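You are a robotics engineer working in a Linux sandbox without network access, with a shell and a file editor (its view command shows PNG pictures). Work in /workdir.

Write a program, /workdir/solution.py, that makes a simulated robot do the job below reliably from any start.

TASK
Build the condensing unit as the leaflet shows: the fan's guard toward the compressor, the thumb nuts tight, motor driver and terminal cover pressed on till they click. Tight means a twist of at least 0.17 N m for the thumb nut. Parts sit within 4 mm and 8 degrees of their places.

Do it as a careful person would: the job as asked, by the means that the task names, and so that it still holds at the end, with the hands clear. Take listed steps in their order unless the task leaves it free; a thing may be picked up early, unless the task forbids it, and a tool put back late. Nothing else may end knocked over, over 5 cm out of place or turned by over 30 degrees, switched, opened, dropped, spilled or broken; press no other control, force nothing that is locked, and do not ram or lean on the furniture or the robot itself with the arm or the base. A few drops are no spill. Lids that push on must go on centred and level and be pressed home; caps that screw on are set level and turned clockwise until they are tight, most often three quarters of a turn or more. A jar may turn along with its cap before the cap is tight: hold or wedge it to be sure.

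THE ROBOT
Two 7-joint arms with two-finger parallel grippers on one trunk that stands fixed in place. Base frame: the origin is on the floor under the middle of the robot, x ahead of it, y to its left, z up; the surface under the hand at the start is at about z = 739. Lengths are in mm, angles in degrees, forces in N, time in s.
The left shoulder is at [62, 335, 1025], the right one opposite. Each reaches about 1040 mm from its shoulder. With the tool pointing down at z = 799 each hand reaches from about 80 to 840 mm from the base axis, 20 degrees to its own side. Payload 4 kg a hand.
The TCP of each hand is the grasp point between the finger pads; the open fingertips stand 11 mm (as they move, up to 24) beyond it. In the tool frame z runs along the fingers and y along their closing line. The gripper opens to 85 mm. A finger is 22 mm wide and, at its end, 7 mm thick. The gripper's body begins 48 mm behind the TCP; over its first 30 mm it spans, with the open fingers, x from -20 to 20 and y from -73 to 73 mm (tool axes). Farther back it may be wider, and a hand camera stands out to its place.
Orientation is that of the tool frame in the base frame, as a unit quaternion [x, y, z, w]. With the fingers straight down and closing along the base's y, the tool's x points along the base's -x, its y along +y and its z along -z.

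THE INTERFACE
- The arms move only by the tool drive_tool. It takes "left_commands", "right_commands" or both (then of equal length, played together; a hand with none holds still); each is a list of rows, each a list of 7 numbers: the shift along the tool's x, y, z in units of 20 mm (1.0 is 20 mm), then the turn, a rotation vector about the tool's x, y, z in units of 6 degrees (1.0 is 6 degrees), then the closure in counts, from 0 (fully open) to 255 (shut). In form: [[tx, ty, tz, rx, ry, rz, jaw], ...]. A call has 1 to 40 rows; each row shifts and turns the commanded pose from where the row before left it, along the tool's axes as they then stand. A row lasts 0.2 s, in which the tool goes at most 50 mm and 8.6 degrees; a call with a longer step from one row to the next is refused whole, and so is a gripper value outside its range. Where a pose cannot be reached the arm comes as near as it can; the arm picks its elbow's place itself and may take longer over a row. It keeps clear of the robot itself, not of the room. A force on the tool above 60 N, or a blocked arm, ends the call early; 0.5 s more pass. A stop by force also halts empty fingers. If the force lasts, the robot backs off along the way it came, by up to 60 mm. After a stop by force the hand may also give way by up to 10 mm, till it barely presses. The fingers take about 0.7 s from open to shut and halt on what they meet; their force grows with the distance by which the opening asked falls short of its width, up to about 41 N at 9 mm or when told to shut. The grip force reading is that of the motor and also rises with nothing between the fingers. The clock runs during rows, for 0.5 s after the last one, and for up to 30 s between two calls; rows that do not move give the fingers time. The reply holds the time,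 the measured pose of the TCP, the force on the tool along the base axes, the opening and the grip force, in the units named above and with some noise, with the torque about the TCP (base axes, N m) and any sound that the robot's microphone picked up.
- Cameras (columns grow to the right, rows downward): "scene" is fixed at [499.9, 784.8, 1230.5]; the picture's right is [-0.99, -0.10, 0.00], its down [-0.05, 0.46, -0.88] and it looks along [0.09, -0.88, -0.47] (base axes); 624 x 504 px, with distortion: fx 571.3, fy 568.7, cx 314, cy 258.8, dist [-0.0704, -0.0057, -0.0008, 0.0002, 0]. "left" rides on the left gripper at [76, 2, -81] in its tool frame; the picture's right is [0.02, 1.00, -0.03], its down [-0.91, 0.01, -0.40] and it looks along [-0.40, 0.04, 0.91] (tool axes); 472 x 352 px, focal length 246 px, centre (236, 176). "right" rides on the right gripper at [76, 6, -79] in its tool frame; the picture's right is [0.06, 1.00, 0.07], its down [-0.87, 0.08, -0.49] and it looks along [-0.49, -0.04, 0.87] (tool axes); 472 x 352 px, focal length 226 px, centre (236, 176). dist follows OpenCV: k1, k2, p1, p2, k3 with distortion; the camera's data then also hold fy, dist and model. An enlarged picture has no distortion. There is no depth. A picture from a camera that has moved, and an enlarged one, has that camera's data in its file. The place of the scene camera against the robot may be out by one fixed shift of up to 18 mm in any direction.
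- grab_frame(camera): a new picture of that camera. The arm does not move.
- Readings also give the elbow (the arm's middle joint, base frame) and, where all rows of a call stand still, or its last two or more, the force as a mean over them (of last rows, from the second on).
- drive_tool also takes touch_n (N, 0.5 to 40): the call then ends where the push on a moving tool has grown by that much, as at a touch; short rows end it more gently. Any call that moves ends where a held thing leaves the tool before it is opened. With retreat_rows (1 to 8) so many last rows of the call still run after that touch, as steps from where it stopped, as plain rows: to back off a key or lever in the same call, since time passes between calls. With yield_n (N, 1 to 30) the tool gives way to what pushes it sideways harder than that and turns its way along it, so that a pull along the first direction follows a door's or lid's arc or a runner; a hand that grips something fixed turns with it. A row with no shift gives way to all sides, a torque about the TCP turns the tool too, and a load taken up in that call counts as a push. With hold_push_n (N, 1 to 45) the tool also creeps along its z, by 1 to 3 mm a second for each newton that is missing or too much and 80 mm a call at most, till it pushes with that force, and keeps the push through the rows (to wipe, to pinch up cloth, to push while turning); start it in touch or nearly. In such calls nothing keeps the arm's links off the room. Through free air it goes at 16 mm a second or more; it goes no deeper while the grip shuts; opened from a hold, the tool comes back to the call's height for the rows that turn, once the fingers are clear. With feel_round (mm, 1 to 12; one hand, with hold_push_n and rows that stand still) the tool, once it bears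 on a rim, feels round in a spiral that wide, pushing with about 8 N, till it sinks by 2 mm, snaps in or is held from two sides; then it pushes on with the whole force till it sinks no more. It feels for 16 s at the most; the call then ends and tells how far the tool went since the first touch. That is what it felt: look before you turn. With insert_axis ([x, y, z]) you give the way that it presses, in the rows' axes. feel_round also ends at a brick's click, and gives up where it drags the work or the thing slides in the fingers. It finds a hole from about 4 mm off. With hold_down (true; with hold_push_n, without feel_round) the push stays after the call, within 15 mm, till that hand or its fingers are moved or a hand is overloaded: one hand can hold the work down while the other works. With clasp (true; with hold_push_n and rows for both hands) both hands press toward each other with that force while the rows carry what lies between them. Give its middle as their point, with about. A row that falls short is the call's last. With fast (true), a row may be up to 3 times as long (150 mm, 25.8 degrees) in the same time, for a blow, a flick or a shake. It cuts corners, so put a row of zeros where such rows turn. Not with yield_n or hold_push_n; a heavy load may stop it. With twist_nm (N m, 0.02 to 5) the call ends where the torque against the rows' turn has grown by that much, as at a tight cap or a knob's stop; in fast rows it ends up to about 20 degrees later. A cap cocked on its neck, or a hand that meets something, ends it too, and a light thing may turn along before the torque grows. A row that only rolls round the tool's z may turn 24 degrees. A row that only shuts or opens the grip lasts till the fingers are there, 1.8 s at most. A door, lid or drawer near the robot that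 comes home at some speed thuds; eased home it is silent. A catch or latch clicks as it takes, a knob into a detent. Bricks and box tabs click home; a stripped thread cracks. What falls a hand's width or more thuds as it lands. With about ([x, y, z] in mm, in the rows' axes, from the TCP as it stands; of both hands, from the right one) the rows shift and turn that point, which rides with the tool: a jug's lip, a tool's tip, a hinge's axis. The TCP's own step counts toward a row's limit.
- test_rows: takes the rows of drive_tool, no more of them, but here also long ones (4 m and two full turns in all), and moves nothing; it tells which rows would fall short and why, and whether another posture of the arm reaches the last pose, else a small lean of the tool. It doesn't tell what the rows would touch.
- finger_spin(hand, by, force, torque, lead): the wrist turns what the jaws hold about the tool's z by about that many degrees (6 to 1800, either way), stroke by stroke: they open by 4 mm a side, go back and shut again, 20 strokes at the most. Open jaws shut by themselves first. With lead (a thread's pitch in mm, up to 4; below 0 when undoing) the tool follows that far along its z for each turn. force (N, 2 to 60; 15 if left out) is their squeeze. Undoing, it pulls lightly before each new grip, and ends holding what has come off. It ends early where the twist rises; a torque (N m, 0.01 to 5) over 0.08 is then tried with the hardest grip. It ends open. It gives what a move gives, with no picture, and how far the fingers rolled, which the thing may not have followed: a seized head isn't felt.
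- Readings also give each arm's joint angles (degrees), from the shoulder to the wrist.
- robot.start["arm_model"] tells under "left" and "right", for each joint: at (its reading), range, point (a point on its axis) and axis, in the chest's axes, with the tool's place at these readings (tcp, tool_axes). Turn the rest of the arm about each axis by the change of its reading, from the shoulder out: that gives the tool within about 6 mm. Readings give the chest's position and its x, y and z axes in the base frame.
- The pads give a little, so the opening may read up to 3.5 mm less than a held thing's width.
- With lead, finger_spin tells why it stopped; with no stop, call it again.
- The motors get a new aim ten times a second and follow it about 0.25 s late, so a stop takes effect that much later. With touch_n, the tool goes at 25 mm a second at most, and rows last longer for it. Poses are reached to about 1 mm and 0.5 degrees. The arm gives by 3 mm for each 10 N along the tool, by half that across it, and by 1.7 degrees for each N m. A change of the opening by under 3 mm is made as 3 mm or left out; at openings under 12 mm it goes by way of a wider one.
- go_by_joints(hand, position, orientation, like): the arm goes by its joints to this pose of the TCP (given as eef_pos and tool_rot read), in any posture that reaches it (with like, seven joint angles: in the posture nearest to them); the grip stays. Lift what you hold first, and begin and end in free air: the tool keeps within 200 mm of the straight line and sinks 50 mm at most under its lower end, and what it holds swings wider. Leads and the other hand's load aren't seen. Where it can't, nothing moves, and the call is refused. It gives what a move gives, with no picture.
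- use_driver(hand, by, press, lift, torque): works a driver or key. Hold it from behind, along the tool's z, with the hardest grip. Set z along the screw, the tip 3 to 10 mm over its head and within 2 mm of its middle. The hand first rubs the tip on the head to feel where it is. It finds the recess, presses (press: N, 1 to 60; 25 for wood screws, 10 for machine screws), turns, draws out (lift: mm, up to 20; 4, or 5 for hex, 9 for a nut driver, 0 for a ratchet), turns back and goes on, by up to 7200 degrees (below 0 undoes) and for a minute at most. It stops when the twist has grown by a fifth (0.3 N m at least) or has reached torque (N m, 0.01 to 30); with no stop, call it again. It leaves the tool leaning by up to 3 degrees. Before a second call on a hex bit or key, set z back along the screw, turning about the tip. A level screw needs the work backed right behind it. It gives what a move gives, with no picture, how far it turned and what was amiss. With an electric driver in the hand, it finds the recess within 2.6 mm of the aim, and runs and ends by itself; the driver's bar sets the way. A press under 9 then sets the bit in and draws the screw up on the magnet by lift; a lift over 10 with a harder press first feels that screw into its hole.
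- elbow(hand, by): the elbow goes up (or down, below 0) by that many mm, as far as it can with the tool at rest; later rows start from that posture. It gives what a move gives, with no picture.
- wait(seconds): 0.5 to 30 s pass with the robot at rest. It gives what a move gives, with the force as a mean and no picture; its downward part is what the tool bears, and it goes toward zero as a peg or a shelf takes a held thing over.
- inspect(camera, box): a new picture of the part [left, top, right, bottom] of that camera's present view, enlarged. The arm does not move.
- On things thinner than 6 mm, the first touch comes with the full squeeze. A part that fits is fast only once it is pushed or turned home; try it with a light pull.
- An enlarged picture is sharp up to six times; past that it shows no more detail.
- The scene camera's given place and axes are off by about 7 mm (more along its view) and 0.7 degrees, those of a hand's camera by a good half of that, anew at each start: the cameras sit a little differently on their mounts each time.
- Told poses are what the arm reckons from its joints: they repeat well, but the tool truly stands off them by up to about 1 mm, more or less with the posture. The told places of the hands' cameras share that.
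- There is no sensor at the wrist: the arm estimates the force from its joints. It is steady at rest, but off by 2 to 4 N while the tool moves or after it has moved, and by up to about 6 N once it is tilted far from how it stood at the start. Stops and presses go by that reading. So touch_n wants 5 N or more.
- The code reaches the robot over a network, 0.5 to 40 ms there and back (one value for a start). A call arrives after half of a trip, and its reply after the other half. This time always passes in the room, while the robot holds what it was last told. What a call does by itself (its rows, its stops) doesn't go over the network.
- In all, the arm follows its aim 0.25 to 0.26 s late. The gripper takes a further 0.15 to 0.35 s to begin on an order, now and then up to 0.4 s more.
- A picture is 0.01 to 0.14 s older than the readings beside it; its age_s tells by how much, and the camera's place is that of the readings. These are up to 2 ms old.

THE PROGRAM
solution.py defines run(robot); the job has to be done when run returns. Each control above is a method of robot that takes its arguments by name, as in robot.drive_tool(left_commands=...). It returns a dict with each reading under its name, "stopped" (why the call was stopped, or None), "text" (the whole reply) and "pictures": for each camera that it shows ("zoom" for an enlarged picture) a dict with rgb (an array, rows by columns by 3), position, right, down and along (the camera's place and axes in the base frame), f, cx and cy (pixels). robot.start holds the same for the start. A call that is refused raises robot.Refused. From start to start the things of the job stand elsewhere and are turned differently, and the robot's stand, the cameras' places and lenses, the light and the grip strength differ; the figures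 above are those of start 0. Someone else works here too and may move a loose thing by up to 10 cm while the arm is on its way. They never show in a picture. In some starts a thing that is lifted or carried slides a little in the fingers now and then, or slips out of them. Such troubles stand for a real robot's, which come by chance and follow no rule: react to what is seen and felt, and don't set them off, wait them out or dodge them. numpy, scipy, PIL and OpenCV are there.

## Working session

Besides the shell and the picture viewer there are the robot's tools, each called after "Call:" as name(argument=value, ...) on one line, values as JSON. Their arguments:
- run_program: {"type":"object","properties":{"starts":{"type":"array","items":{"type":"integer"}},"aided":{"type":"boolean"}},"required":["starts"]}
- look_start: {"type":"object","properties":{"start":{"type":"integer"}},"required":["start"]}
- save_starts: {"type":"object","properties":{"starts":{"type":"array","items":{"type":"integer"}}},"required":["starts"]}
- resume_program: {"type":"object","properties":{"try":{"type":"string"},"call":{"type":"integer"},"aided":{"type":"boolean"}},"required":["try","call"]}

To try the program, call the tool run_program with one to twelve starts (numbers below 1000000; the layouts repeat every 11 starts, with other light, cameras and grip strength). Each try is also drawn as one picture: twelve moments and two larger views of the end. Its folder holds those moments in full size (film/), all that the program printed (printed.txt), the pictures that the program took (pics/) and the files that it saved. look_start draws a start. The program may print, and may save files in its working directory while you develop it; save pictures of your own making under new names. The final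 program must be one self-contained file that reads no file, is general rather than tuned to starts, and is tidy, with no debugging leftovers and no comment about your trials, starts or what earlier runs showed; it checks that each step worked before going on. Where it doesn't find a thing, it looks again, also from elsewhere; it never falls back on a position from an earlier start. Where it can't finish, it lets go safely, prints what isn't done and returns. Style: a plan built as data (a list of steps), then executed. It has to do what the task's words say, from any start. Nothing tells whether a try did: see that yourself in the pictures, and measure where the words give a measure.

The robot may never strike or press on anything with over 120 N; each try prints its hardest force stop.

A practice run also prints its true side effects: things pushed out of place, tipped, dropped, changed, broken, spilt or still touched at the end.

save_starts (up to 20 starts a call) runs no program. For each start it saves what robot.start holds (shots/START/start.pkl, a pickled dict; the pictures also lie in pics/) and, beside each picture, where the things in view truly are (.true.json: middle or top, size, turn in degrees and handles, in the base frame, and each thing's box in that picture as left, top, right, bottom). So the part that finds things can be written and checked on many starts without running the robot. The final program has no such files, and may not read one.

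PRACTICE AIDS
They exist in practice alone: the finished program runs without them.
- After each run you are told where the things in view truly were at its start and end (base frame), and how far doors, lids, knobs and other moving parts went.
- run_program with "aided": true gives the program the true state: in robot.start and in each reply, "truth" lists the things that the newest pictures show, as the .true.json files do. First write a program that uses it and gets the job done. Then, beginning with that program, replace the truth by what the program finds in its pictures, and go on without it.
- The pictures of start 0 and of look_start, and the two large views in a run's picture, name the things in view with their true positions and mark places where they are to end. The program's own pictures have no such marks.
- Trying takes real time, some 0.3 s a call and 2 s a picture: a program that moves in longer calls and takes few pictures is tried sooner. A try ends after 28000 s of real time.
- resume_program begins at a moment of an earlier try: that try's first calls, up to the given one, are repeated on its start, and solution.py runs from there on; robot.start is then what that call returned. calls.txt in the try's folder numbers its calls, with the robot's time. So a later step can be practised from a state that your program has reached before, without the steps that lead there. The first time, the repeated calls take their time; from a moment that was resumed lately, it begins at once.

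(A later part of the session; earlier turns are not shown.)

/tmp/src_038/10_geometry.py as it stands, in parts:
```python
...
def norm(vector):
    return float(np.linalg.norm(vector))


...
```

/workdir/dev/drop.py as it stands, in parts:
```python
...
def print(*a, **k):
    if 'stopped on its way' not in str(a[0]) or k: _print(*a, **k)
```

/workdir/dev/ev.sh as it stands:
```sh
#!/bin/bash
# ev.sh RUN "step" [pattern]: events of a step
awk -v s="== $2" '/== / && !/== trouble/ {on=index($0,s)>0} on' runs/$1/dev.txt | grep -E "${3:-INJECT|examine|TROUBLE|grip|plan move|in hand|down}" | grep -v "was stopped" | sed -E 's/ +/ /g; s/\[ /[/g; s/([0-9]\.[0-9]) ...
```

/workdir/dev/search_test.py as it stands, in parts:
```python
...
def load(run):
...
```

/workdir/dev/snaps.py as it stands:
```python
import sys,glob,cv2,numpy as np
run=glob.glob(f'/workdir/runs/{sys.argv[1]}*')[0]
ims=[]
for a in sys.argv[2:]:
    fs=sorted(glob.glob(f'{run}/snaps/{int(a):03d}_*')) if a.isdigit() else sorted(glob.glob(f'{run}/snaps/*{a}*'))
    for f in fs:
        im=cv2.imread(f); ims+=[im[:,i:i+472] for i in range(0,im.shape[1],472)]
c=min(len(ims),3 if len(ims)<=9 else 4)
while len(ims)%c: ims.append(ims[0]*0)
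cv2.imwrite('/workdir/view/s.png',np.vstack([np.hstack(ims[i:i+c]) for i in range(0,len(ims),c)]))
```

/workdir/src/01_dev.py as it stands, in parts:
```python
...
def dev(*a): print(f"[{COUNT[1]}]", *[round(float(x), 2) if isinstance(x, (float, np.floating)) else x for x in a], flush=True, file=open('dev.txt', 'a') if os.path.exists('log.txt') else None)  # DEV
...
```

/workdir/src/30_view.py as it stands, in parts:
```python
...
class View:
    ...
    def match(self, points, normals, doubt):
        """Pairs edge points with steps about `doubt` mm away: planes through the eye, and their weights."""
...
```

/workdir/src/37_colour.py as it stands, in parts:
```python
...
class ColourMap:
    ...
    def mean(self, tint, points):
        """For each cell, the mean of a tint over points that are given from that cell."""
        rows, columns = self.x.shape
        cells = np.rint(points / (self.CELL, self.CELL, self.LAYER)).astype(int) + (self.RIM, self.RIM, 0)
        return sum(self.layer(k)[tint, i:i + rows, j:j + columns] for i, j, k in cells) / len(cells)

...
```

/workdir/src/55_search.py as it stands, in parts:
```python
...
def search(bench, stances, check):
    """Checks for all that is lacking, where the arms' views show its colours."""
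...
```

View /workdir/runs/039_start306/film.png

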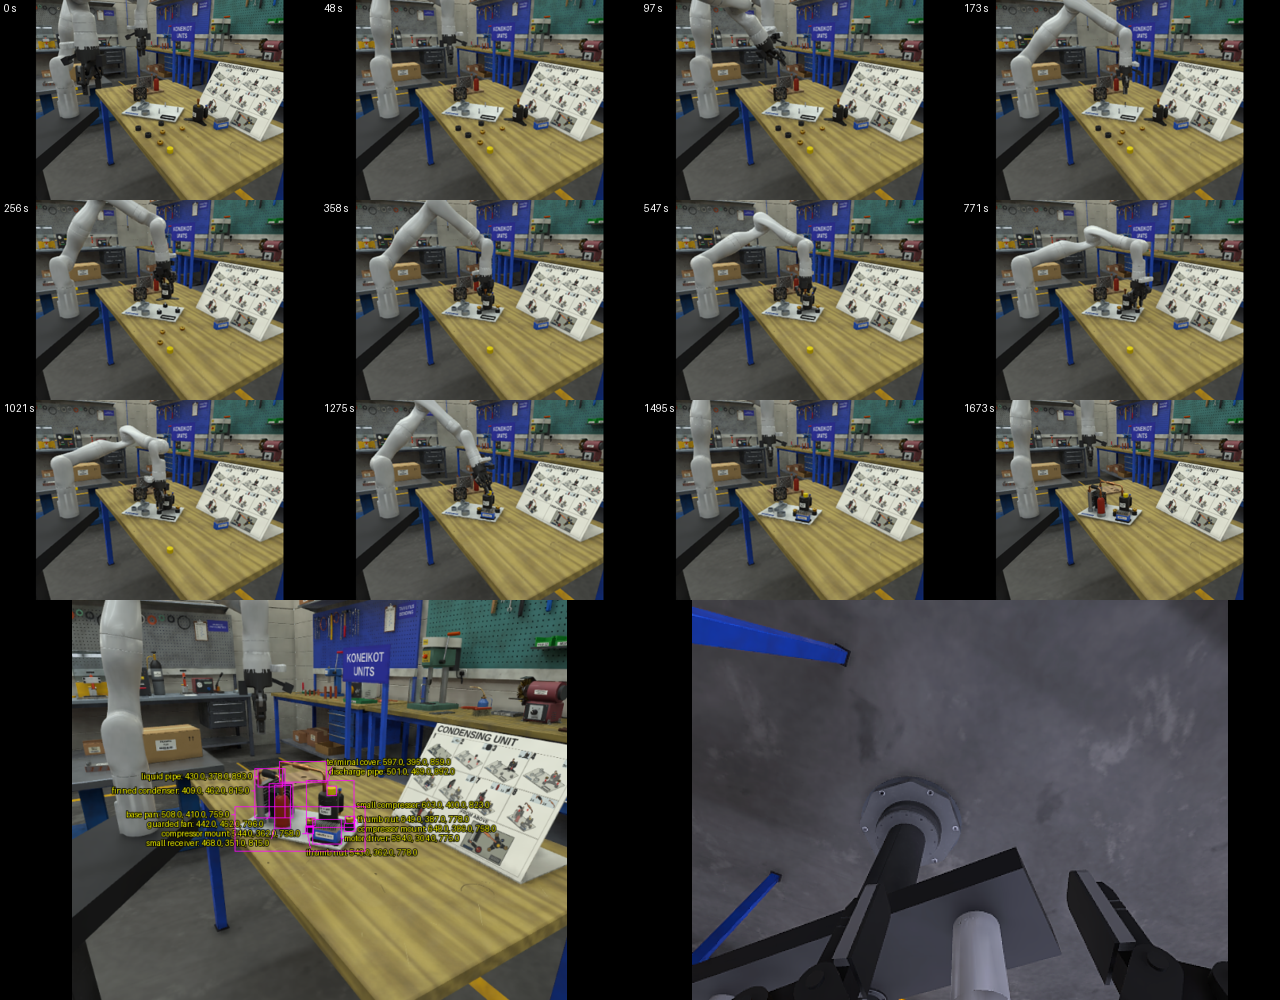

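```bash
cd /workdir && python3 - <<'E'
import cv2,glob,numpy as np
fs=sorted(glob.glob('runs/039_start306/film/*'))[5:11]
ims=[cv2.resize(cv2.imread(f)[190:350,210:410],None,fx=2.5,fy=2.5,interpolation=cv2.INTER_CUBIC) for f in fs]
for im,f in zip(ims,fs): cv2.putText(im,f[-10:],(5,15),0,.6,(0,0,255))
cv2.imwrite('view/s.png',np.vstack([np.hstack(ims[:3]),np.hstack(ims[3:])]))
E
awk '$2>1020 && $2<1330' runs/039_start306/calls.txt | awk '{printf "%s:%s:%s ",$1,$2,substr($4,1,4)}'; cat dev/pics.py; cat runs/039_start306/pics/300*json
```

```text
387:1020.6:driv 388:1021.7:driv 389:1021.8:insp 390:1024.1:driv 391:1024.1:insp 392:1025.4:driv 393:1040.6:driv 394:1041.7:driv 395:1041.7:insp 396:1044.1:driv 397:1044.1:insp 398:1045.5:driv 399:1060.2:driv 400:1061.3:driv 401:1061.3:insp 402:1063.6:driv 403:1063.7:insp 404:1065.0:driv 405:1080.1:driv 406:1081.2:driv 407:1081.2:insp 408:1083.5:driv 409:1083.6:insp 410:1084.9:driv 411:1100.3:driv 412:1101.5:driv 413:1101.5:insp 414:1103.8:driv 415:1103.8:insp 416:1105.3:driv 417:1121.8:driv 418:1122.9:driv 419:1122.9:insp 420:1125.2:driv 421:1125.2:insp 422:1126.6:driv 423:1144.7:driv 424:1145.8:driv 425:1145.9:insp 426:1148.2:driv 427:1148.2:insp 428:1149.6:driv 429:1167.4:driv 430:1168.5:driv 431:1168.5:insp 432:1170.8:driv 433:1170.8:insp 434:1172.6:driv 435:1180.0:driv 436:1180.7:driv 437:1184.5:go_b 438:1194.1:driv 439:1197.0:driv 440:1197.1:insp 441:1199.2:driv 442:1200.7:driv 443:1202.0:driv 444:1203.6:driv 445:1203.6:insp 446:1211.1:driv 447:1211.2:insp 448:1212.1:insp 449:1214.3:driv 450:1216.4:driv 451:1217.7:driv 452:1219.7:driv 453:1219.7:insp 454:1223.6:driv 455:1223.6:insp 456:1226.1:driv 457:1227.2:driv 458:1229.3:driv 459:1230.0:driv 460:1232.7:driv 461:1233.4:driv 462:1234.3:driv 463:1239.8:driv 464:1239.8:insp 465:1241.7:driv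 466:1243.2:driv 467:1244.6:driv 468:1246.1:driv 469:1246.1:insp 470:1252.1:driv 471:1252.1:insp 472:1254.3:driv 473:1254.3:insp 474:1256.5:driv 475:1257.8:driv 476:1259.0:driv 477:1260.8:driv 478:1260.8:insp 479:1262.7:driv 480:1262.8:insp 481:1264.7:driv 482:1266.1:driv 483:1267.3:driv 484:1269.0:driv 485:1269.0:insp 486:1270.7:driv 487:1270.8:insp 488:1272.5:driv 489:1274.1:driv 490:1275.4:driv 491:1277.1:driv 492:1277.1:insp 493:1278.8:driv 494:1278.8:insp 495:1280.5:driv 496:1282.0:driv 497:1283.2:driv 498:1284.9:driv 499:1284.9:insp 500:1286.4:driv 501:1286.4:insp 502:1288.1:driv 503:1289.4:driv 504:1290.6:driv 505:1292.3:driv 506:1292.3:insp 507:1294.0:driv 508:1294.0:insp 509:1295.7:driv 510:1297.3:driv 511:1298.4:driv 512:1300.1:driv 513:1300.2:insp 514:1301.9:driv 515:1301.9:insp 516:1303.7:driv 517:1304.9:driv 518:1306.0:driv 519:1307.8:driv 520:1307.8:insp 521:1310.1:driv 522:1310.1:insp 523:1312.3:driv 524:1313.3:driv 525:1315.0:driv 526:1316.8:driv 527:1316.8:insp 528:1319.3:driv 529:1319.3:insp 530:1320.4:driv 531:1329.1:driv 532:1329.9:driv import sys,glob,cv2,numpy as np,json
run=glob.glob(f'/workdir/runs/{sys.argv[1]}*')[0]
calls=[int(l.split()[0]) for l in open(run+'/calls.txt') if 'inspect' in l]
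fs=sorted(glob.glob(run+'/pics/*_zoom.png'),key=lambda f:int(f.split('/')[-1].split('_')[0]))
print(len(calls),len(fs))
ims=[]
for a in sys.argv[2:]:
    k=int(np.argmin(np.abs(np.array(calls)-int(a)))); im=cv2.imread(fs[k]); im=(255*(im/255)**.7).astype(np.uint8); cv2.putText(im,str(calls[k]),(5,15),0,.5,(0,0,255)); ims.append(im)
    j=json.load(open(fs[k][:-3]+'json')); print(calls[k],j.get('position'),j.get('along'))
c=min(len(ims),3 if len(ims)<=9 else 4)
while len(ims)%c: ims.append(ims[0]*0)
cv2.imwrite('/workdir/view/s.png',np.vstack([np.hstack(ims[i:i+c]) for i in range(0,len(ims),c)]))cat: 'runs/039_start306/pics/300*json': No such file or directory
```

View /workdir/view/s.png

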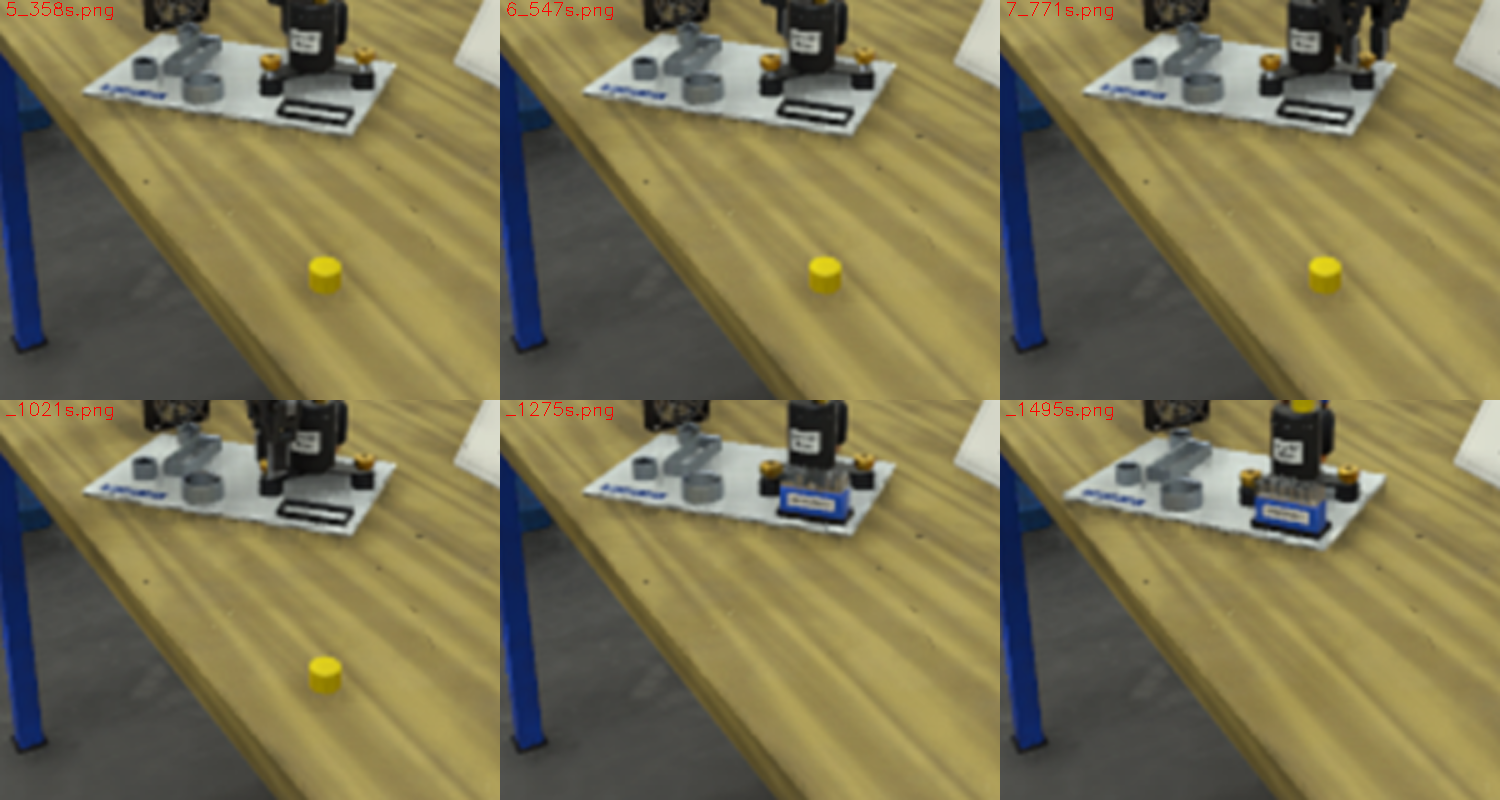

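```bash
cd /workdir && diff /tmp/src_038/70_skills.py src/70_skills.py; python3 dev/pics.py 039_start306 469 471 473 478 480 494 506 515 519 521 527 529; for r in 038_start22{0,1,2,4,5,6,7,8,9} 038_start230 040_start301 040_start308; do echo $r; W=150 dev/ev.sh $r "set the terminal" "grip |down|click"; done
```

```text
251c251
<         if lower(arm, aim) < min(entry / 2, 3) and arm.grips:
---
>         if lower(arm, aim) < min(0.75 * entry, 3) and arm.grips:
247 247
469 [722.8, 10.4, 875.1] [-0.4355, 0.2604, -0.8616]
471 [685.4, 385.3, 1024.2] [-0.4378, 0.2659, -0.8589]
473 [623.6, 426.2, 1025.0] [-0.4376, 0.2626, -0.86]
478 [684.2, 387.4, 1023.9] [-0.4399, 0.2593, -0.8598]
480 [611.1, 425.7, 1040.1] [-0.2382, 0.1481, -0.9599]
494 [599.5, 453.6, 1046.0] [0.0683, -0.0155, -0.9975]
506 [598.2, 435.4, 1044.9] [0.0737, -0.029, -0.9968]
515 [552.2, 482.2, 1031.1] [0.3552, -0.1881, -0.9157]
520 [552.2, 462.0, 1030.2] [0.356, -0.1908, -0.9148]
520 [552.2, 462.0, 1030.2] [0.356, -0.1908, -0.9148]
527 [504.2, 489.9, 987.3] [0.6512, -0.3549, -0.6708]
529 [602.8, 549.8, 987.2] [0.6562, -0.3551, -0.6659]
038_start220
[607] grip terminal cover ('right', 0, 0, 0, 0.0, 0.0, 4.2)
[620] down [-0.0 -0.2 1.4] [-0.9 1.1 6.7]
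038_start221
[492] grip terminal cover ('right', 0, 12, 12, 0.0, 0.8, 4.4)
[505] down stopped in row 5 (right hand): the force on the tool changed [0.3 0.8 7.5] [1.9 -0.2 0.6]
[506] down [0.5 0.2 2.2] [0.9 -1.5 6.2]
038_start222
[480] grip terminal cover ('right', 0, 0, 0, 0.0, 0.0, 3.8)
[493] down [0.3 0.0 1.5] [0.1 0.6 2. ]
[494] down [0.2 0.3 1.4] [-0.8 -0.2 9.5]
038_start224
[548] grip terminal cover ('right', 0, 0, 0, 0.0, 0.0, 3.5)
[563] down stopped in row 5 (right hand): the force on the tool changed [0.5 0.1 1.6 ] [-1. -0.3 0.9]
[564] down [0.3 0.2 1.5 ] [-0.9 -0.5 6.4]
038_start225
[478] grip terminal cover ('right', 0, 0, 0, 0.0, 0.0, 3.7)
[491] down [-0.1 0.2 0.1 ] [1.1 0.4 3.6]
038_start226
[480] grip terminal cover ('right', 0, 0, 0, 0.0, 0.0, 3.7)
[493] down stopped in row 5 (right hand): the force on the tool changed [0.1 0.6 7.5] [-2. -0.2 1.2]
[494] down stopped in row 3 (right hand): the force on the tool changed [0.1 0.6 7.2] [-1.8 -0.5 1.3]
[500] down stopped in row 5 (right hand): the force on the tool changed [-0.0 -0. 6.6] [-1.3 -0.4 1.3]
[501] down [0.1 -0.3 1.5] [-2.4 -0.3 5. ]
038_start227
[483] grip terminal cover ('right', 0, 6, 6, 0.0, 0.4, 3.2)
[496] down [0.3 0.0 1.5] [-0.7 1.1 2.4]
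[497] down [0.4 -0.0 1.4] [-0.8 0.3 7.9]
038_start228
[454] grip terminal cover ('right', 0, 0, 0, 0.0, 0.0, 4.1)
[467] down [0.9 0.2 1.2] [-0.6 -1.3 6.5]
038_start229
[475] grip terminal cover ('left', 0, 0, 0, 0.0, 0.0, 3.8)
[488] down [1.1 -0.7 1.8] [-1.1 -0.1 7.4]
[489] down [0.9 -0.6 0.8] [-1.8 -0.2 13.6]
038_start230
[476] grip terminal cover ('right', 0, 0, 0, 0.0, 0.0, 3.3)
[489] down [0.3 0.1 1.0] [-1.3 -2. 4.4]
040_start301
[536] grip terminal cover ('right', 0, 0, 0, 0.0, 0.0, 3.5)
[551] down [0.6 0.2 1.4] [-0.8 0.3 4.7]
040_start308
[476] grip terminal cover ('right', 0, 0, 0, 0.0, 0.0, 4.3)
[489] down stopped in row 5 (right hand): the force on the tool changed [0.0 1.2 3.4] [1. 1.5 6.3]
[490] down [0.4 0.8 2.7] [-1.4 2.3 12.6]
```

View /workdir/view/s.png

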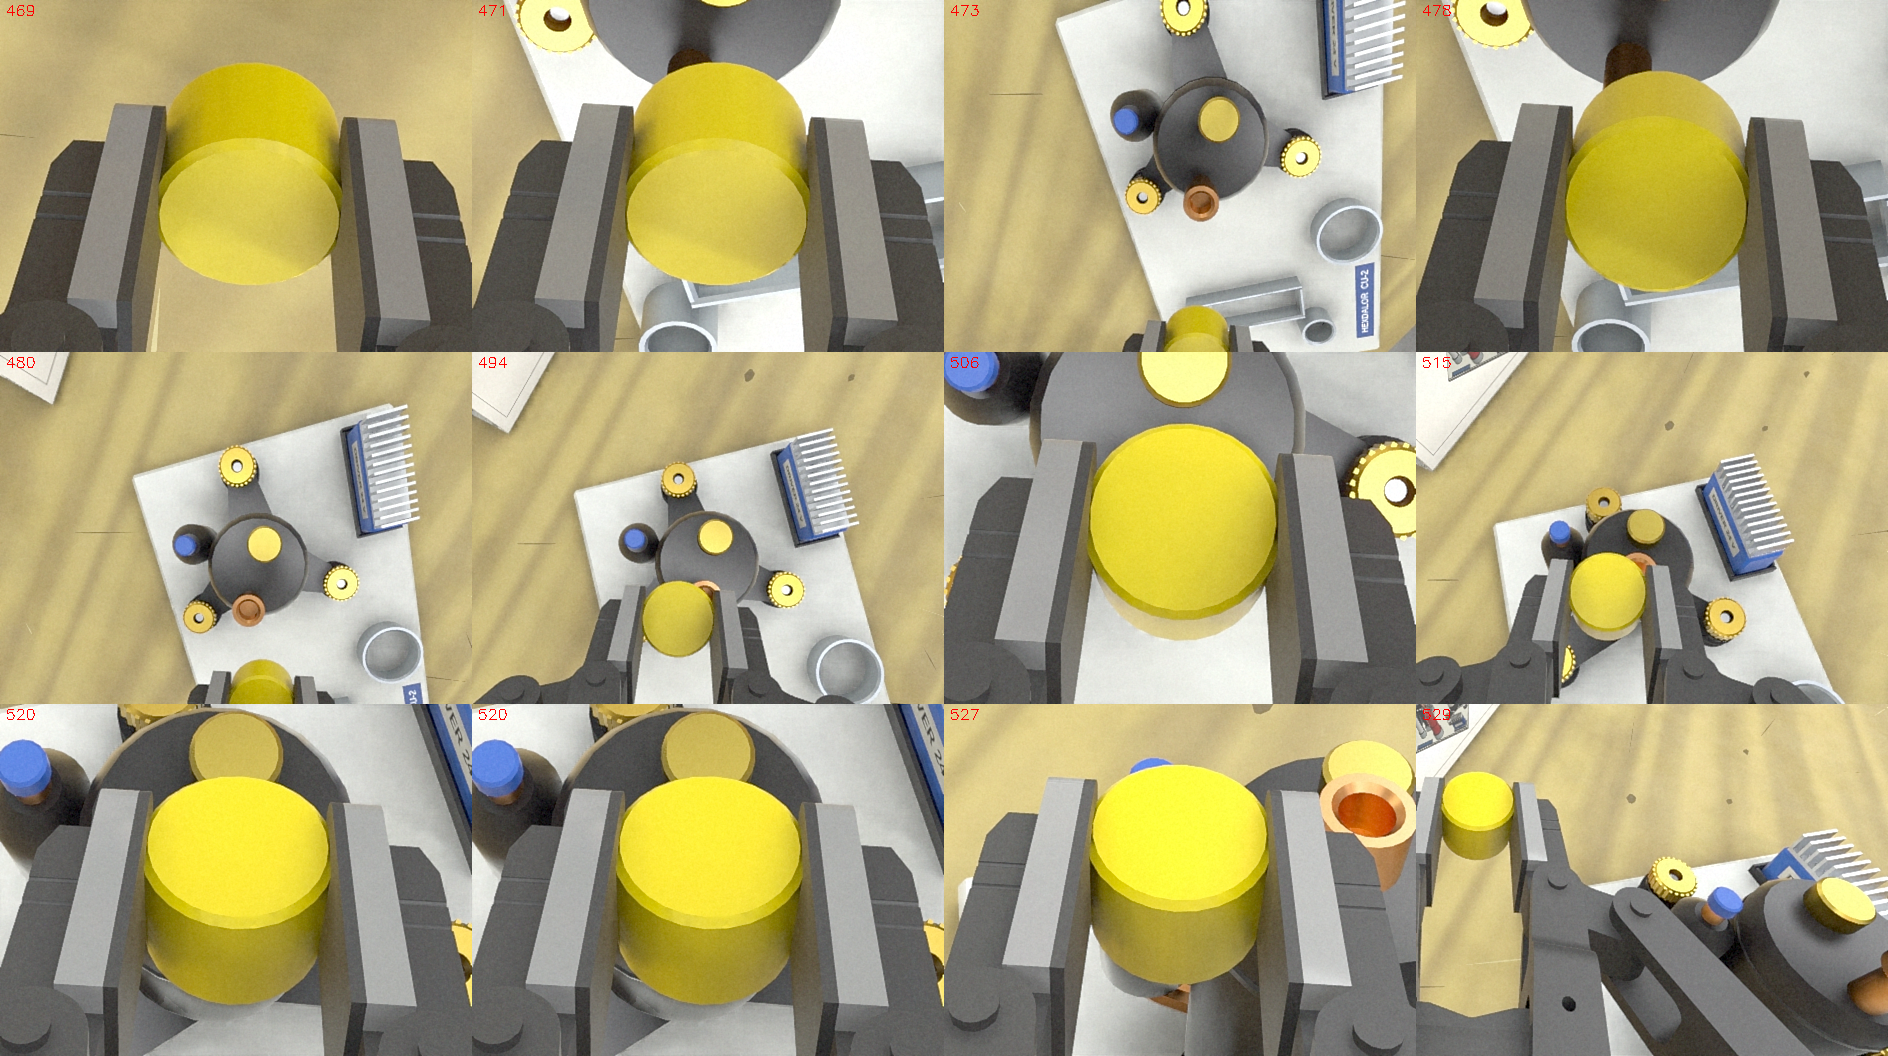

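```bash
cd /workdir && cat dev/upto.py dev/tr.py; python3 - <<'E'
import pickle
f=open('runs/040_start308/truth.pkl','rb')
while True:
    try: c,n,t=pickle.load(f)
    except EOFError: break
    if 484<=c<=492: print(c,n,[{k:v for k,v in x.items() if k not in('box',)} for x in t if x.get('name','').startswith(('terminal','small compressor'))])
E
sed -n '/^def put/,/^def install/p' src/70_skills.py; cat src/35_fit.py
```

```text
PLAN = PLAN[:12]
import sys,pickle,glob
def truths(run):
    f=open(glob.glob(f'/workdir/runs/{run}*/truth.pkl')[0],'rb'); out=[]
    while True:
        try: out.append(pickle.load(f))
        except EOFError: return out
if __name__=='__main__':
    seen=set(); lo=int(sys.argv[2]); hi=int(sys.argv[3]) if len(sys.argv)>3 else 99999
    for n,name,tr in truths(sys.argv[1]):
        for t in tr:
            k=(t['name'],*[round(c/3) for c in t.get('centre',[0,0,0])],round(t.get('tilt',0)/4))
            if k not in seen and lo<=n<=hi: print(n,name,t['name'],t.get('centre'),'yaw',t.get('yaw'),'tilt',t.get('tilt'),t.get('size'),t.get('foot_top_z'))
            seen.add(k)
484 drive_tool [{'name': 'small compressor', 'centre': [704.0, -207.0, 819.0], 'size': [108.0, 122.0, 107.0], 'yaw': -90.0, 'tilt': 0, 'foot_top_z': [765.0, 872.0]}, {'name': 'terminal cover', 'centre': [693.0, -213.0, 913.0], 'size': [24.0, 24.0, 17.0], 'yaw': -64.0, 'tilt': 1, 'foot_top_z': [904.0, 922.0]}]
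485 inspect [{'name': 'small compressor', 'centre': [704.0, -207.0, 819.0], 'size': [108.0, 122.0, 107.0], 'yaw': -90.0, 'tilt': 0, 'foot_top_z': [765.0, 872.0]}, {'name': 'terminal cover', 'centre': [693.0, -213.0, 913.0], 'size': [24.0, 24.0, 17.0], 'yaw': -64.0, 'tilt': 1, 'foot_top_z': [904.0, 922.0]}]
486 drive_tool [{'name': 'small compressor', 'centre': [704.0, -207.0, 819.0], 'size': [108.0, 122.0, 107.0], 'yaw': -90.0, 'tilt': 0, 'foot_top_z': [765.0, 872.0]}, {'name': 'terminal cover', 'centre': [657.0, -266.0, 912.0], 'size': [24.0, 24.0, 17.0], 'yaw': -63.0, 'tilt': 2, 'foot_top_z': [903.0, 920.0]}]
487 inspect [{'name': 'small compressor', 'centre': [704.0, -207.0, 819.0], 'size': [108.0, 122.0, 107.0], 'yaw': -90.0, 'tilt': 0, 'foot_top_z': [765.0, 872.0]}, {'name': 'terminal cover', 'centre': [657.0, -266.0, 912.0], 'size': [24.0, 24.0, 17.0], 'yaw': -63.0, 'tilt': 2, 'foot_top_z': [903.0, 920.0]}]
488 drive_tool [{'name': 'small compressor', 'centre': [704.0, -207.0, 819.0], 'size': [108.0, 122.0, 107.0], 'yaw': -90.0, 'tilt': 0, 'foot_top_z': [765.0, 872.0]}, {'name': 'terminal cover', 'centre': [697.0, -205.0, 866.0], 'size': [24.0, 24.0, 17.0], 'yaw': -63.0, 'tilt': 2, 'foot_top_z': [857.0, 875.0]}]
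489 drive_tool [{'name': 'small compressor', 'centre': [704.0, -207.0, 819.0], 'size': [108.0, 122.0, 107.0], 'yaw': -90.0, 'tilt': 0, 'foot_top_z': [765.0, 872.0]}, {'name': 'terminal cover', 'centre': [698.0, -203.0, 853.0], 'size': [24.0, 24.0, 17.0], 'yaw': -63.0, 'tilt': 3, 'foot_top_z': [844.0, 863.0]}]
490 drive_tool [{'name': 'small compressor', 'centre': [704.0, -207.0, 819.0], 'size': [108.0, 122.0, 107.0], 'yaw': -90.0, 'tilt': 0, 'foot_top_z': [765.0, 872.0]}, {'name': 'terminal cover', 'centre': [698.0, -203.0, 853.0], 'size': [24.0, 24.0, 17.0], 'yaw': -64.0, 'tilt': 3, 'foot_top_z': [844.0, 862.0]}]
491 drive_tool [{'name': 'small compressor', 'centre': [704.0, -207.0, 819.0], 'size': [108.0, 122.0, 107.0], 'yaw': -90.0, 'tilt': 0, 'foot_top_z': [765.0, 872.0]}, {'name': 'terminal cover', 'centre': [698.0, -202.0, 853.0], 'size': [24.0, 24.0, 17.0], 'yaw': -66.0, 'tilt': 0, 'foot_top_z': [844.0, 861.0]}]
492 drive_tool [{'name': 'small compressor', 'centre': [704.0, -207.0, 819.0], 'size': [108.0, 122.0, 107.0], 'yaw': -90.0, 'tilt': 0, 'foot_top_z': [765.0, 872.0]}, {'name': 'terminal cover', 'centre': [698.0, -202.0, 853.0], 'size': [24.0, 24.0, 17.0], 'yaw': -66.0, 'tilt': 0, 'foot_top_z': [844.0, 861.0]}]
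def put(bench, grip, seat):
    """Carries the load over its seat, measures both once more, lowers it by touch and lets go."""
    arm, thing, entry = grip.arm, grip.arm.load, seat.entry * bench.scale

    def goal(rise=0.0):
        return raised(seat.frame(bench) @ grip.turn @ inv(arm.hold), rise)

    bench.travel(arm, lookout(goal(), entry + 8))
    for aside in FEELING:
        check_load(bench, arm)
        for kind, point in dict(seat.points).items():
            host = bench.first(kind)
            if kind is not PAN:
                ease(arm, arm.clear_view(lookout(goal(), entry + 8), carry(host.frame, point) + entry * UP))
            if not bench.sight(arm, host):
                raise Trouble(f"the {kind.name} is not where it was")
        if thing.kind.slender:
            ease(arm, goal(entry + 12))
            check_load(bench, arm)
        aim = pose((*aside, 0)) @ goal()
        ease(arm, raised(aim, entry + 8))
        if lower(arm, aim) < min(0.75 * entry, 3) and arm.grips:
            withdraw(arm)
            thing.frame = seat.frame(bench)
            return
        ease(arm, goal(entry + 8), lookout(goal(), entry + 8))
    raise Trouble(f"the {thing.kind.name} does not go into its seat")


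def install(bench, seat):


def seek(mesh, frames, views, others, radius, step):
    """Slides the mesh over the level from each frame; gives (score, frame) for each, the best first."""
    line = np.arange(-np.ceil(radius / step), np.ceil(radius / step) + 1) * step
    shifts = np.array([(x, y, 0) for x in line for y in line if np.hypot(x, y) <= radius + step])
    found = []
    for frame in frames:
        scores, weight = np.zeros(len(shifts)), 20.0
        for view in views:
            blur = step * view.f / view.depth(carry(frame, mesh.middle))
            local, normals, weights = view.trace(mesh, frame, others, 6)
            pixels = np.rint(view.project(carry(frame, local) + shifts[:, None])).astype(int)
            u, v = np.clip(pixels, 0, view.size - 1).transpose(2, 0, 1)
            ways = np.rint(np.arctan2(normals[:, 1], normals[:, 0]) * 8 / np.pi).astype(int) % 8
            scores += (view.edge_map(blur)[ways, v, u] * view.holds(pixels)) @ weights
            weight += weights.sum()
        found.append((scores.max() / weight, pose(shifts[scores.argmax()]) @ frame))
    return sorted(found, key=itemgetter(0), reverse=True)


def fit(mesh, frame, views, others, slack, doubts=(1.5, 1, 0.6, 0.4, 0.3), pivot=None):
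    """Moves a mesh onto the edges in the views.

    slack is how far it is likely to be off in shift (3), turn (3) and size (percent), in the pivot's frame.
    """
    pivot = pose(carry(frame, mesh.middle * (slack[6] == 0))) if pivot is None else pivot
    stiffness = np.diag(1 / np.maximum(slack, 1e-6) ** 2)
    rest, moved = inv(pivot) @ frame, np.zeros(7)
    for doubt in doubts:
        traces = [(view, *view.trace(mesh, frame, others)) for view in views]
        for _ in range(2):
            normal, pull = stiffness.copy(), stiffness @ moved
            for view, local, normals, worth in traces:
                if len(local):
                    points = carry(frame, local)
                    planes, trust = view.match(points, normals, doubt)
                    misses = ((points - view.eye) * planes).sum(1)
                    noise = np.hypot(0.5 * view.depth(points) / view.f, 0.08)
                    weights = 0.2 * trust * worth / noise ** 2
                    weights /= (1 + (misses / np.maximum(1.5 * noise, doubt / 1.5)) ** 2) ** 2
                    planes, arms = planes @ pivot[:3, :3], carry(inv(pivot), points) - moved[:3]
                    slopes = np.c_[planes, np.radians(np.cross(arms, planes)), (arms * planes).sum(1) / 100]
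                    normal += slopes.T @ (slopes * weights[:, None])
                    pull += slopes.T @ (misses * weights)
            moved -= np.linalg.solve(normal, pull)
            frame = pivot @ sized(twist(moved), 1 + moved[6] / 100) @ rest
    return frame


def tally(mesh, frame, views, others, known=()):
    """How much of the mesh's visible edges shows where it should, not counting known solids' edges; and of how much."""
    hits, total = 0.0, 5.0
    for view in views:
        local, normals, weights = view.trace(mesh, frame, others, 4)
        if len(local):
            points = carry(frame, local)
            pixels, zoom = view.project(points), view.f / view.depth(points)
            offsets, heights = view.steps(pixels, normals, 5)
            shown = ((np.abs(offsets) < 0.6 + 0.3 * zoom[:, None]) & (heights > 11)).any(1)
            for solid, place in known:
                theirs = view.project(carry(place, view.trace(solid, place, [(mesh, frame)], 2)[0]))
                shown &= cKDTree(theirs).query(pixels)[0] > 1 + zoom
            hits += weights @ shown
            total += weights.sum()
    return hits, total


def support(mesh, frame, views, others, known=()):
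    """The share of the mesh's visible edges that the views bear out."""
    return np.divide(*tally(mesh, frame, views, others, known))


def best_of(mesh, frames, views, others):
    """The frame that explains the most edges with the fewest missing: (support, frame)."""
    hits, totals = np.transpose([tally(mesh, frame, views, others) for frame in frames])
    best = np.argmax(hits ** 3 / totals ** 2)
    return hits[best] / totals[best], frames[best]


def locate(kind, frames, views, others, radius, turn):
    """Where a resting thing is, within `radius` mm and `turn` degrees of one of the frames: (support, frame)."""
    mesh, tipped = kind.mesh, tilt_of(frames[0]) > 0.01
    reach = np.linalg.norm((mesh.corners - mesh.middle) @ frames[0][:2, :3].T, axis=1).max()
    sidelong = unit(views[0].eye - carry(frames[0], mesh.middle))[2] < 0.6
    if sidelong:
        frames = [raised(frame, by) for frame in frames for by in (-1.5, 0, 1.5)]
    for step in [10] * (radius > 50) + [min(radius / 8, 4)] * (radius > 8) + [min(0.4 + reach / 300, 0.8)]:
        notch = np.degrees(1.5 * step / reach)
        yaws = np.arange(-np.ceil(turn / notch), np.ceil(turn / notch) + 1) * notch
        frames = [turned(frame, yaw, mesh.middle * UP) for frame in frames for yaw in yaws
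                  if abs(yaw) <= (kind.period_in(frame) + notch) / 2]
        frames = [frame for _, frame in seek(mesh, frames, views, others, radius, step)[:3]]
        radius, turn = max(7, 1.5 * step), notch / 2
    slack = np.multiply((2, 2, 1, 2, 2, 3, 0), (1, 1, tipped or sidelong, tipped, tipped, 1, 0))
    frames = [fit(mesh, frame, views, others, slack, (0.8, 0.5, 0.3)) for frame in frames[:2]]
    return best_of(mesh, frames, views, others)


def roam(mesh, frames, views, others, slack, rounds, pivot=None, radius=0):
    """Fits a mesh from each of the frames, and then from random nudges of the best fit so far: (support, frame).

    Before each fit, it is slid over the level to the best place within the radius.
    """
    def settle(frame):
        frame = seek(mesh, [frame], views, others, radius, 1.5)[0][1] if radius else frame
        return fit(mesh, frame, views, others, (*slack, 0), (slack[0] / 2, slack[0] / 3, 1, 0.6, 0.3), pivot)

    share, best = best_of(mesh, [settle(frame) for frame in frames], views, others)
    for nudge in np.random.default_rng(0).normal(0, slack, (rounds, 6)):
        about = pose(carry(best, mesh.middle)) if pivot is None else pivot
        share, best = best_of(mesh, [best, settle(about @ twist(nudge) @ inv(about) @ best)], views, others)
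    return share, best
```

```bash
cd /workdir && cat > dev/aim.py <<'E'
import sys,re,glob,pickle,numpy as np
from collections import defaultdict
np.set_printoptions(precision=1,suppress=True,linewidth=200)
N={'mount':'compressor mount','compressor':'small compressor','thumb nut':'thumb nut','motor driver':'motor driver','terminal cover':'terminal cover','fan':'guarded fan','receiver':'small receiver','condenser':'finned condenser','liquid pipe':'liquid pipe','discharge pipe':'discharge pipe'}
R=defaultdict(list)
for run in sorted(sum((glob.glob('runs/'+p) for p in sys.argv[2:]),[])):
    T={}
    try: f=open(run+'/truth.pkl','rb')
    except: continue
    while True:
        try: c,n,t=pickle.load(f); T[c]=t
        except EOFError: break
    L=open(run+'/dev.txt').read().split('\n'); part=None; first=None
    for l in L:
        m=re.match(r'\[(\d+)\] (.*)',l)
        if not m: continue
        c,s=int(m[1]),m[2].strip()
        if s.startswith('=='): part=next((k for k in N if s.startswith(('== set '+k,'== set the '+k))),None); first=None
        if part and s.startswith('in hand') and first is None: held=c
        if part and s.startswith('down') and first is None: first=c; h=held; firsts=s
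        if part and first and s.startswith('sight '+part):
            est=np.array(re.search(r'\[(.*?)\]',s)[1].split(),float)
            def near(c,p): return min((t for t in T[c] if t['name']==N[part]),key=lambda t:np.linalg.norm(np.array(t['centre'])[:2]-p[:2]),default=None)
            a,b=near(first-1,est),near(c,est)
            g=glob.glob(f'{run}/snaps/*_{h}_held*')
            if a and b and g:
                tool=pickle.load(open(f'{run}/snaps/'+g[0].split('/')[-1][:3]+'.pkl','rb'))['views'][0]['tool']
                x=tool[:2,0]/np.linalg.norm(tool[:2,0]); y=np.array([x[1],-x[0]]); d=np.subtract(a['centre'],b['centre'])[:2]
                if np.abs(d).max()<6: R[part].append((d@x,d@y,a['tilt'],*d,run[5:],first))
            first=None
for k,v in R.items():
    a=np.array([r[:5] for r in v],float); print(k,len(v),'mean',a.mean(0),'sd',a.std(0),'max',np.abs(a).max(0))
    if k==sys.argv[1]:
        for r in v: print('   ',np.array(r[:5],float),*r[5:])
E
python3 dev/aim.py "terminal cover" '03[2-8]*' '040*'
```

```text
mount 75 mean [0.1 0.  0.4 0.1 0.1] sd [0.7 0.7 0.5 0.7 0.8] max [1.9 2.  1.  2.  2. ]
compressor 25 mean [-0.2  0.2  0.1 -0.2 -0.4] sd [0.7 0.8 0.3 0.6 0.8] max [1.4 1.9 1.  1.  2. ]
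thumb nut 82 mean [-0.3  0.1  4.  -0.   0. ] sd [ 0.7  0.7 16.7  0.7  0.8] max [ 2.   1.4 90.   1.   2. ]
motor driver 23 mean [-0.  -0.2  0.  -0.3  0.1] sd [0.6 0.6 0.2 0.6 0.5] max [1.  1.1 1.  1.  1. ]
terminal cover 22 mean [-0.2  0.1  1.3  0.  -0.2] sd [0.8 0.6 3.4 0.5 0.8] max [ 3.1  1.4 15.   1.   3. ]
    [0. 0. 0. 0. 0.] 032_start200 473
    [0. 0. 0. 0. 0.] 032_start202 586
    [0. 0. 0. 0. 0.] 032_start203 499
    [0. 0. 0. 0. 0.] 033_start204 419
    [-0.7  0.7  0.   0.  -1. ] 033_start205 678
    [ 0.7 -0.7  0.   0.   1. ] 033_start206 433
    [ 0.  0. 15.  0.  0.] 033_start207 525
    [-1.4  0.4  0.  -1.  -1. ] 033_start208 461
    [0. 0. 0. 0. 0.] 033_start209 456
    [0. 0. 1. 0. 0.] 033_start210 648
    [0.5 0.9 0.  1.  0. ] 033_start212 475
    [0. 0. 0. 0. 0.] 038_start220 620
    [ 0.3 -1.   1.   0.   1. ] 038_start221 505
    [0. 0. 0. 0. 0.] 038_start222 493
    [0. 0. 0. 0. 0.] 038_start224 563
    [-0.   1.4  0.   1.  -1. ] 038_start226 493
    [0. 0. 0. 0. 0.] 038_start227 496
    [-0.7 -0.7  1.  -1.   0. ] 038_start228 467
    [ 0.4 -1.4  8.   1.   1. ] 038_start229 488
    [-0.5  0.9  0.   0.  -1. ] 038_start230 489
    [-0.7  0.7  1.   0.  -1. ] 040_start301 551
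    [-3.1  0.6  2.  -1.  -3. ] 040_start308 489
fan 23 mean [ 0.  -0.1  0.1  0.   0.1] sd [0.8 0.7 0.3 0.8 0.7] max [1.3 1.3 1.  1.  1. ]
receiver 25 mean [-0.4 -0.3  0.4  0.1  0.4] sd [0.9 0.6 0.9 1.  0.6] max [4.1 1.4 4.  4.  1. ]
condenser 23 mean [-0.5  0.   0.2 -0.5  0.2] sd [0.7 0.5 0.5 0.7 0.6] max [2.2 1.  2.  2.  1. ]
liquid pipe 23 mean [-0.5 -0.1  0.7 -0.2 -0.1] sd [0.5 0.8 0.5 0.7 0.7] max [1.3 1.4 1.  1.  1. ]
discharge pipe 23 mean [-0.  -0.1  0.5 -0.1  0. ] sd [0.6 0.6 0.5 0.6 0.5] max [1.4 1.  1.  1.  1. ]
```

```bash
cd /workdir && python3 dev/tr.py 038_start229 481 490; python3 dev/tr.py 033_start207 518 527; W=200 dev/ev.sh 040_start308 "set the terminal" .; python3 dev/aim.py "receiver" '03[2-8]*' '040*' | grep -E "^ +\[ *-?[2-5]\.";  python3 dev/aim.py "thumb nut" '03[2-8]*' '040*' | grep -E "^ +\[.* [0-9][0-9]\. "; python3 dev/snaps.py 040_start308 _483_ _485_ _487_
```

```text
481 drive_tool terminal cover [652.0, 53.0, 772.0] yaw -37.0 tilt 0 [25.0, 25.0, 18.0] [763.0, 781.0]
483 drive_tool terminal cover [612.0, 428.0, 921.0] yaw -38.0 tilt 0 [25.0, 25.0, 18.0] [912.0, 930.0]
485 drive_tool terminal cover [552.0, 449.0, 921.0] yaw -38.0 tilt 0 [25.0, 25.0, 18.0] [911.0, 930.0]
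487 drive_tool terminal cover [613.0, 430.0, 875.0] yaw -38.0 tilt 8 [25.0, 25.0, 18.0] [864.0, 887.0]
488 drive_tool terminal cover [613.0, 428.0, 860.0] yaw -38.0 tilt 8 [25.0, 25.0, 18.0] [849.0, 872.0]
489 drive_tool terminal cover [613.0, 428.0, 859.0] yaw -38.0 tilt 8 [25.0, 25.0, 18.0] [848.0, 871.0]
490 drive_tool terminal cover [612.0, 429.0, 860.0] yaw -39.0 tilt 0 [25.0, 25.0, 18.0] [851.0, 869.0]
518 drive_tool terminal cover [652.0, 52.0, 771.0] yaw -37.0 tilt 0 [25.0, 25.0, 18.0] [762.0, 780.0]
520 drive_tool terminal cover [614.0, 429.0, 920.0] yaw -37.0 tilt 0 [25.0, 25.0, 18.0] [911.0, 929.0]
522 drive_tool terminal cover [554.0, 470.0, 920.0] yaw -38.0 tilt 1 [25.0, 25.0, 18.0] [911.0, 930.0]
524 drive_tool terminal cover [613.0, 429.0, 875.0] yaw -38.0 tilt 15 [25.0, 25.0, 18.0] [863.0, 888.0]
525 drive_tool terminal cover [613.0, 429.0, 870.0] yaw -38.0 tilt 14 [25.0, 25.0, 18.0] [857.0, 882.0]
526 drive_tool terminal cover [614.0, 429.0, 870.0] yaw -38.0 tilt 15 [25.0, 25.0, 18.0] [857.0, 883.0]
527 drive_tool terminal cover [612.0, 430.0, 920.0] yaw -39.0 tilt 15 [25.0, 25.0, 18.0] [907.0, 933.0]
[476] == set the terminal cover 1607
[476] grip terminal cover ('right', 0, 0, 0, 0.0, 0.0, 4.3)
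[478] sight terminal cover [497.4 -303.8 738.9] -0.0 moved [-0.0 0.4 0. -0. -0. 0.0] support 0.94
[481] gripped -0.5 38.4 [-0.2 -0.0 0.2 -0.1 0. -0.3] [-0.3 -0.6 3.8]
[483] in hand terminal cover [0.1 0.1 -0.1 -0.1 -0.1 0.0] support 0.9 [0.5 -0. -0.7 -0. -0.0 0. ] 0.93
[485] in hand terminal cover [-0.4 -0.2 -0. 0.0 1.6 0.0] support 0.2 slid [-10.4 0. -1.6 -0. -1.4 0. ] 0.91
[487] sight compressor [704.4 -192.3 765.2] -90.4 moved [-0.0 0.5 -0. 0. -0. -0.3] support 0.8
[489] down stopped in row 5 (right hand): the force on the tool changed [0.0 1.2 3.4] [1. 1.5 6.3]
[490] down [0.4 0.8 2.7] [-1.4 2.3 12.6]
[493] sight terminal cover [697.8 -202.8 843.2] -0.1 moved [-0.9 -0.2 0. 0. -0. -0.1] support 0.88
    [-4.1 -0.1  4.   4.   1. ] 038_start220 702
    [ 0.5  0.9 89.   0.   1. ] 032_start202 258
    [ 0.9  0.5 90.   1.   0. ] 033_start205 373
    [ 0.5  0.9 90.   0.  -1. ] 038_start224 233
```

View /workdir/view/s.png

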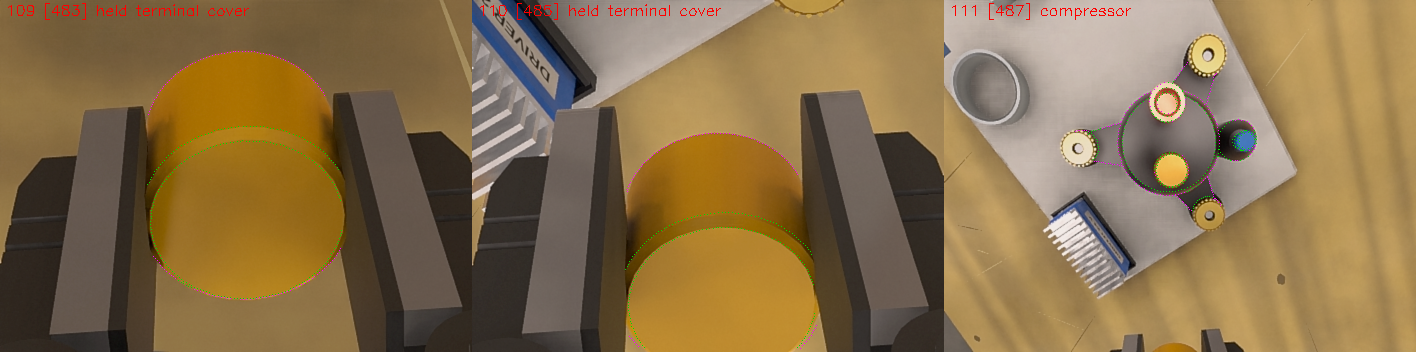

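```bash
cd /workdir && grep -H "slid" runs/03[2-8]*/dev.txt runs/040*/dev.txt | sed -E 's/runs.//; s/.dev.txt//; s/in hand//; s/\[[^]]*\] support/sup/; s/ +/ /g' | grep -v _start223 | cut -c1-130 | head -70
```

```text
032_start202:[167] thumb nut sup 0.87 slid [ 0.91 0.68 -1.07 -0.16 0.97 0.9 ] 0.93
032_start203:[473] motor driver sup 0.49 slid [-0.16 -0.19 6.48 -0.18 0.01 -0.16] 0.97
032_start203:[535] receiver sup 0.68 slid [ 1.12 0.22 2.33 -0.44 -0.46 -0.13] 0.95
033_start204:[438] fan sup 0.27 slid [-3.12 -1.64 21.83 3.55 -0.13 1.3 ] 0.95
033_start204:[584] receiver sup 0.83 slid [-1.22 0.28 1.12 2.01 0.34 0.2 ] 0.94
033_start205:[404] thumb nut sup 0.85 slid [ 1.68 0. -2.34 0.86 1.82 0.91] 0.92
033_start207:[528] terminal cover sup 0.53 slid [ 1.02 -0.18 -0.22 -2.25 -15.27 9.7 ] 0.89
033_start207:[583] condenser sup 0.7 slid [ 0.77 -0.13 4.12 0.05 -0. 0.01] 0.92
033_start208:[513] condenser sup 0.85 slid [-0.44 -0.36 3.3 -0.08 1.68 0.05] 0.94
038_start220:[238] thumb nut sup 0.88 slid [ 0.86 0.02 -1.57 0. 2.25 -0. ] 0.94
038_start220:[276] thumb nut sup 0.81 slid [-0.19 -0. 2.28 -0. 0.95 -0. ] 0.93
038_start221:[477] motor driver sup 0.67 slid [-2.15 0.03 3.87 -0. 2.76 0. ] 0.96
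038_start221:[575] liquid pipe sup 0.79 slid [ 0.48 -0.04 5.82 0.26 0.03 0.07] 0.98
038_start222:[571] liquid pipe sup 0.89 slid [ 0.26 0.12 4.52 0.08 0.01 -0.17] 0.98
038_start224:[130] thumb nut sup 0.88 slid [ 0.29 -0.02 1.58 -0. 0.34 0. ] 0.94
038_start224:[614] condenser sup 0.61 slid [-0.17 -0.04 6. -0. 0.08 -0. ] 0.85
038_start226:[211] thumb nut sup 0.86 slid [ 1.23 -0. -2.01 -0. 1.52 -0. ] 0.92
038_start226:[551] condenser sup 0.84 slid [-0.89 -0. 3.32 -0. 0.48 0. ] 0.92
038_start228:[154] thumb nut sup 0.88 slid [ 1.36 -0. -1.31 -0. 1.16 0. ] 0.94
038_start230:[506] fan sup 0.36 slid [-9.79 -0.06 23.57 0. 2.32 -0. ] 0.92
038_start230:[567] condenser sup 0.86 slid [-0.25 0.01 2.06 -0. 1.39 0. ] 0.94
038_start230:[612] discharge pipe sup 0.84 slid [ 0.86 0.07 -0.04 4.21 -1.22 4.82] 0.97
040_start301:[521] motor driver sup 0.58 slid [ 0.23 -0. 3.84 0. -0.23 0. ] 0.97
040_start308:[485] terminal cover sup 0.25 slid [-10.47 0. -1.6 -0. -1.41 0. ] 0.91
```

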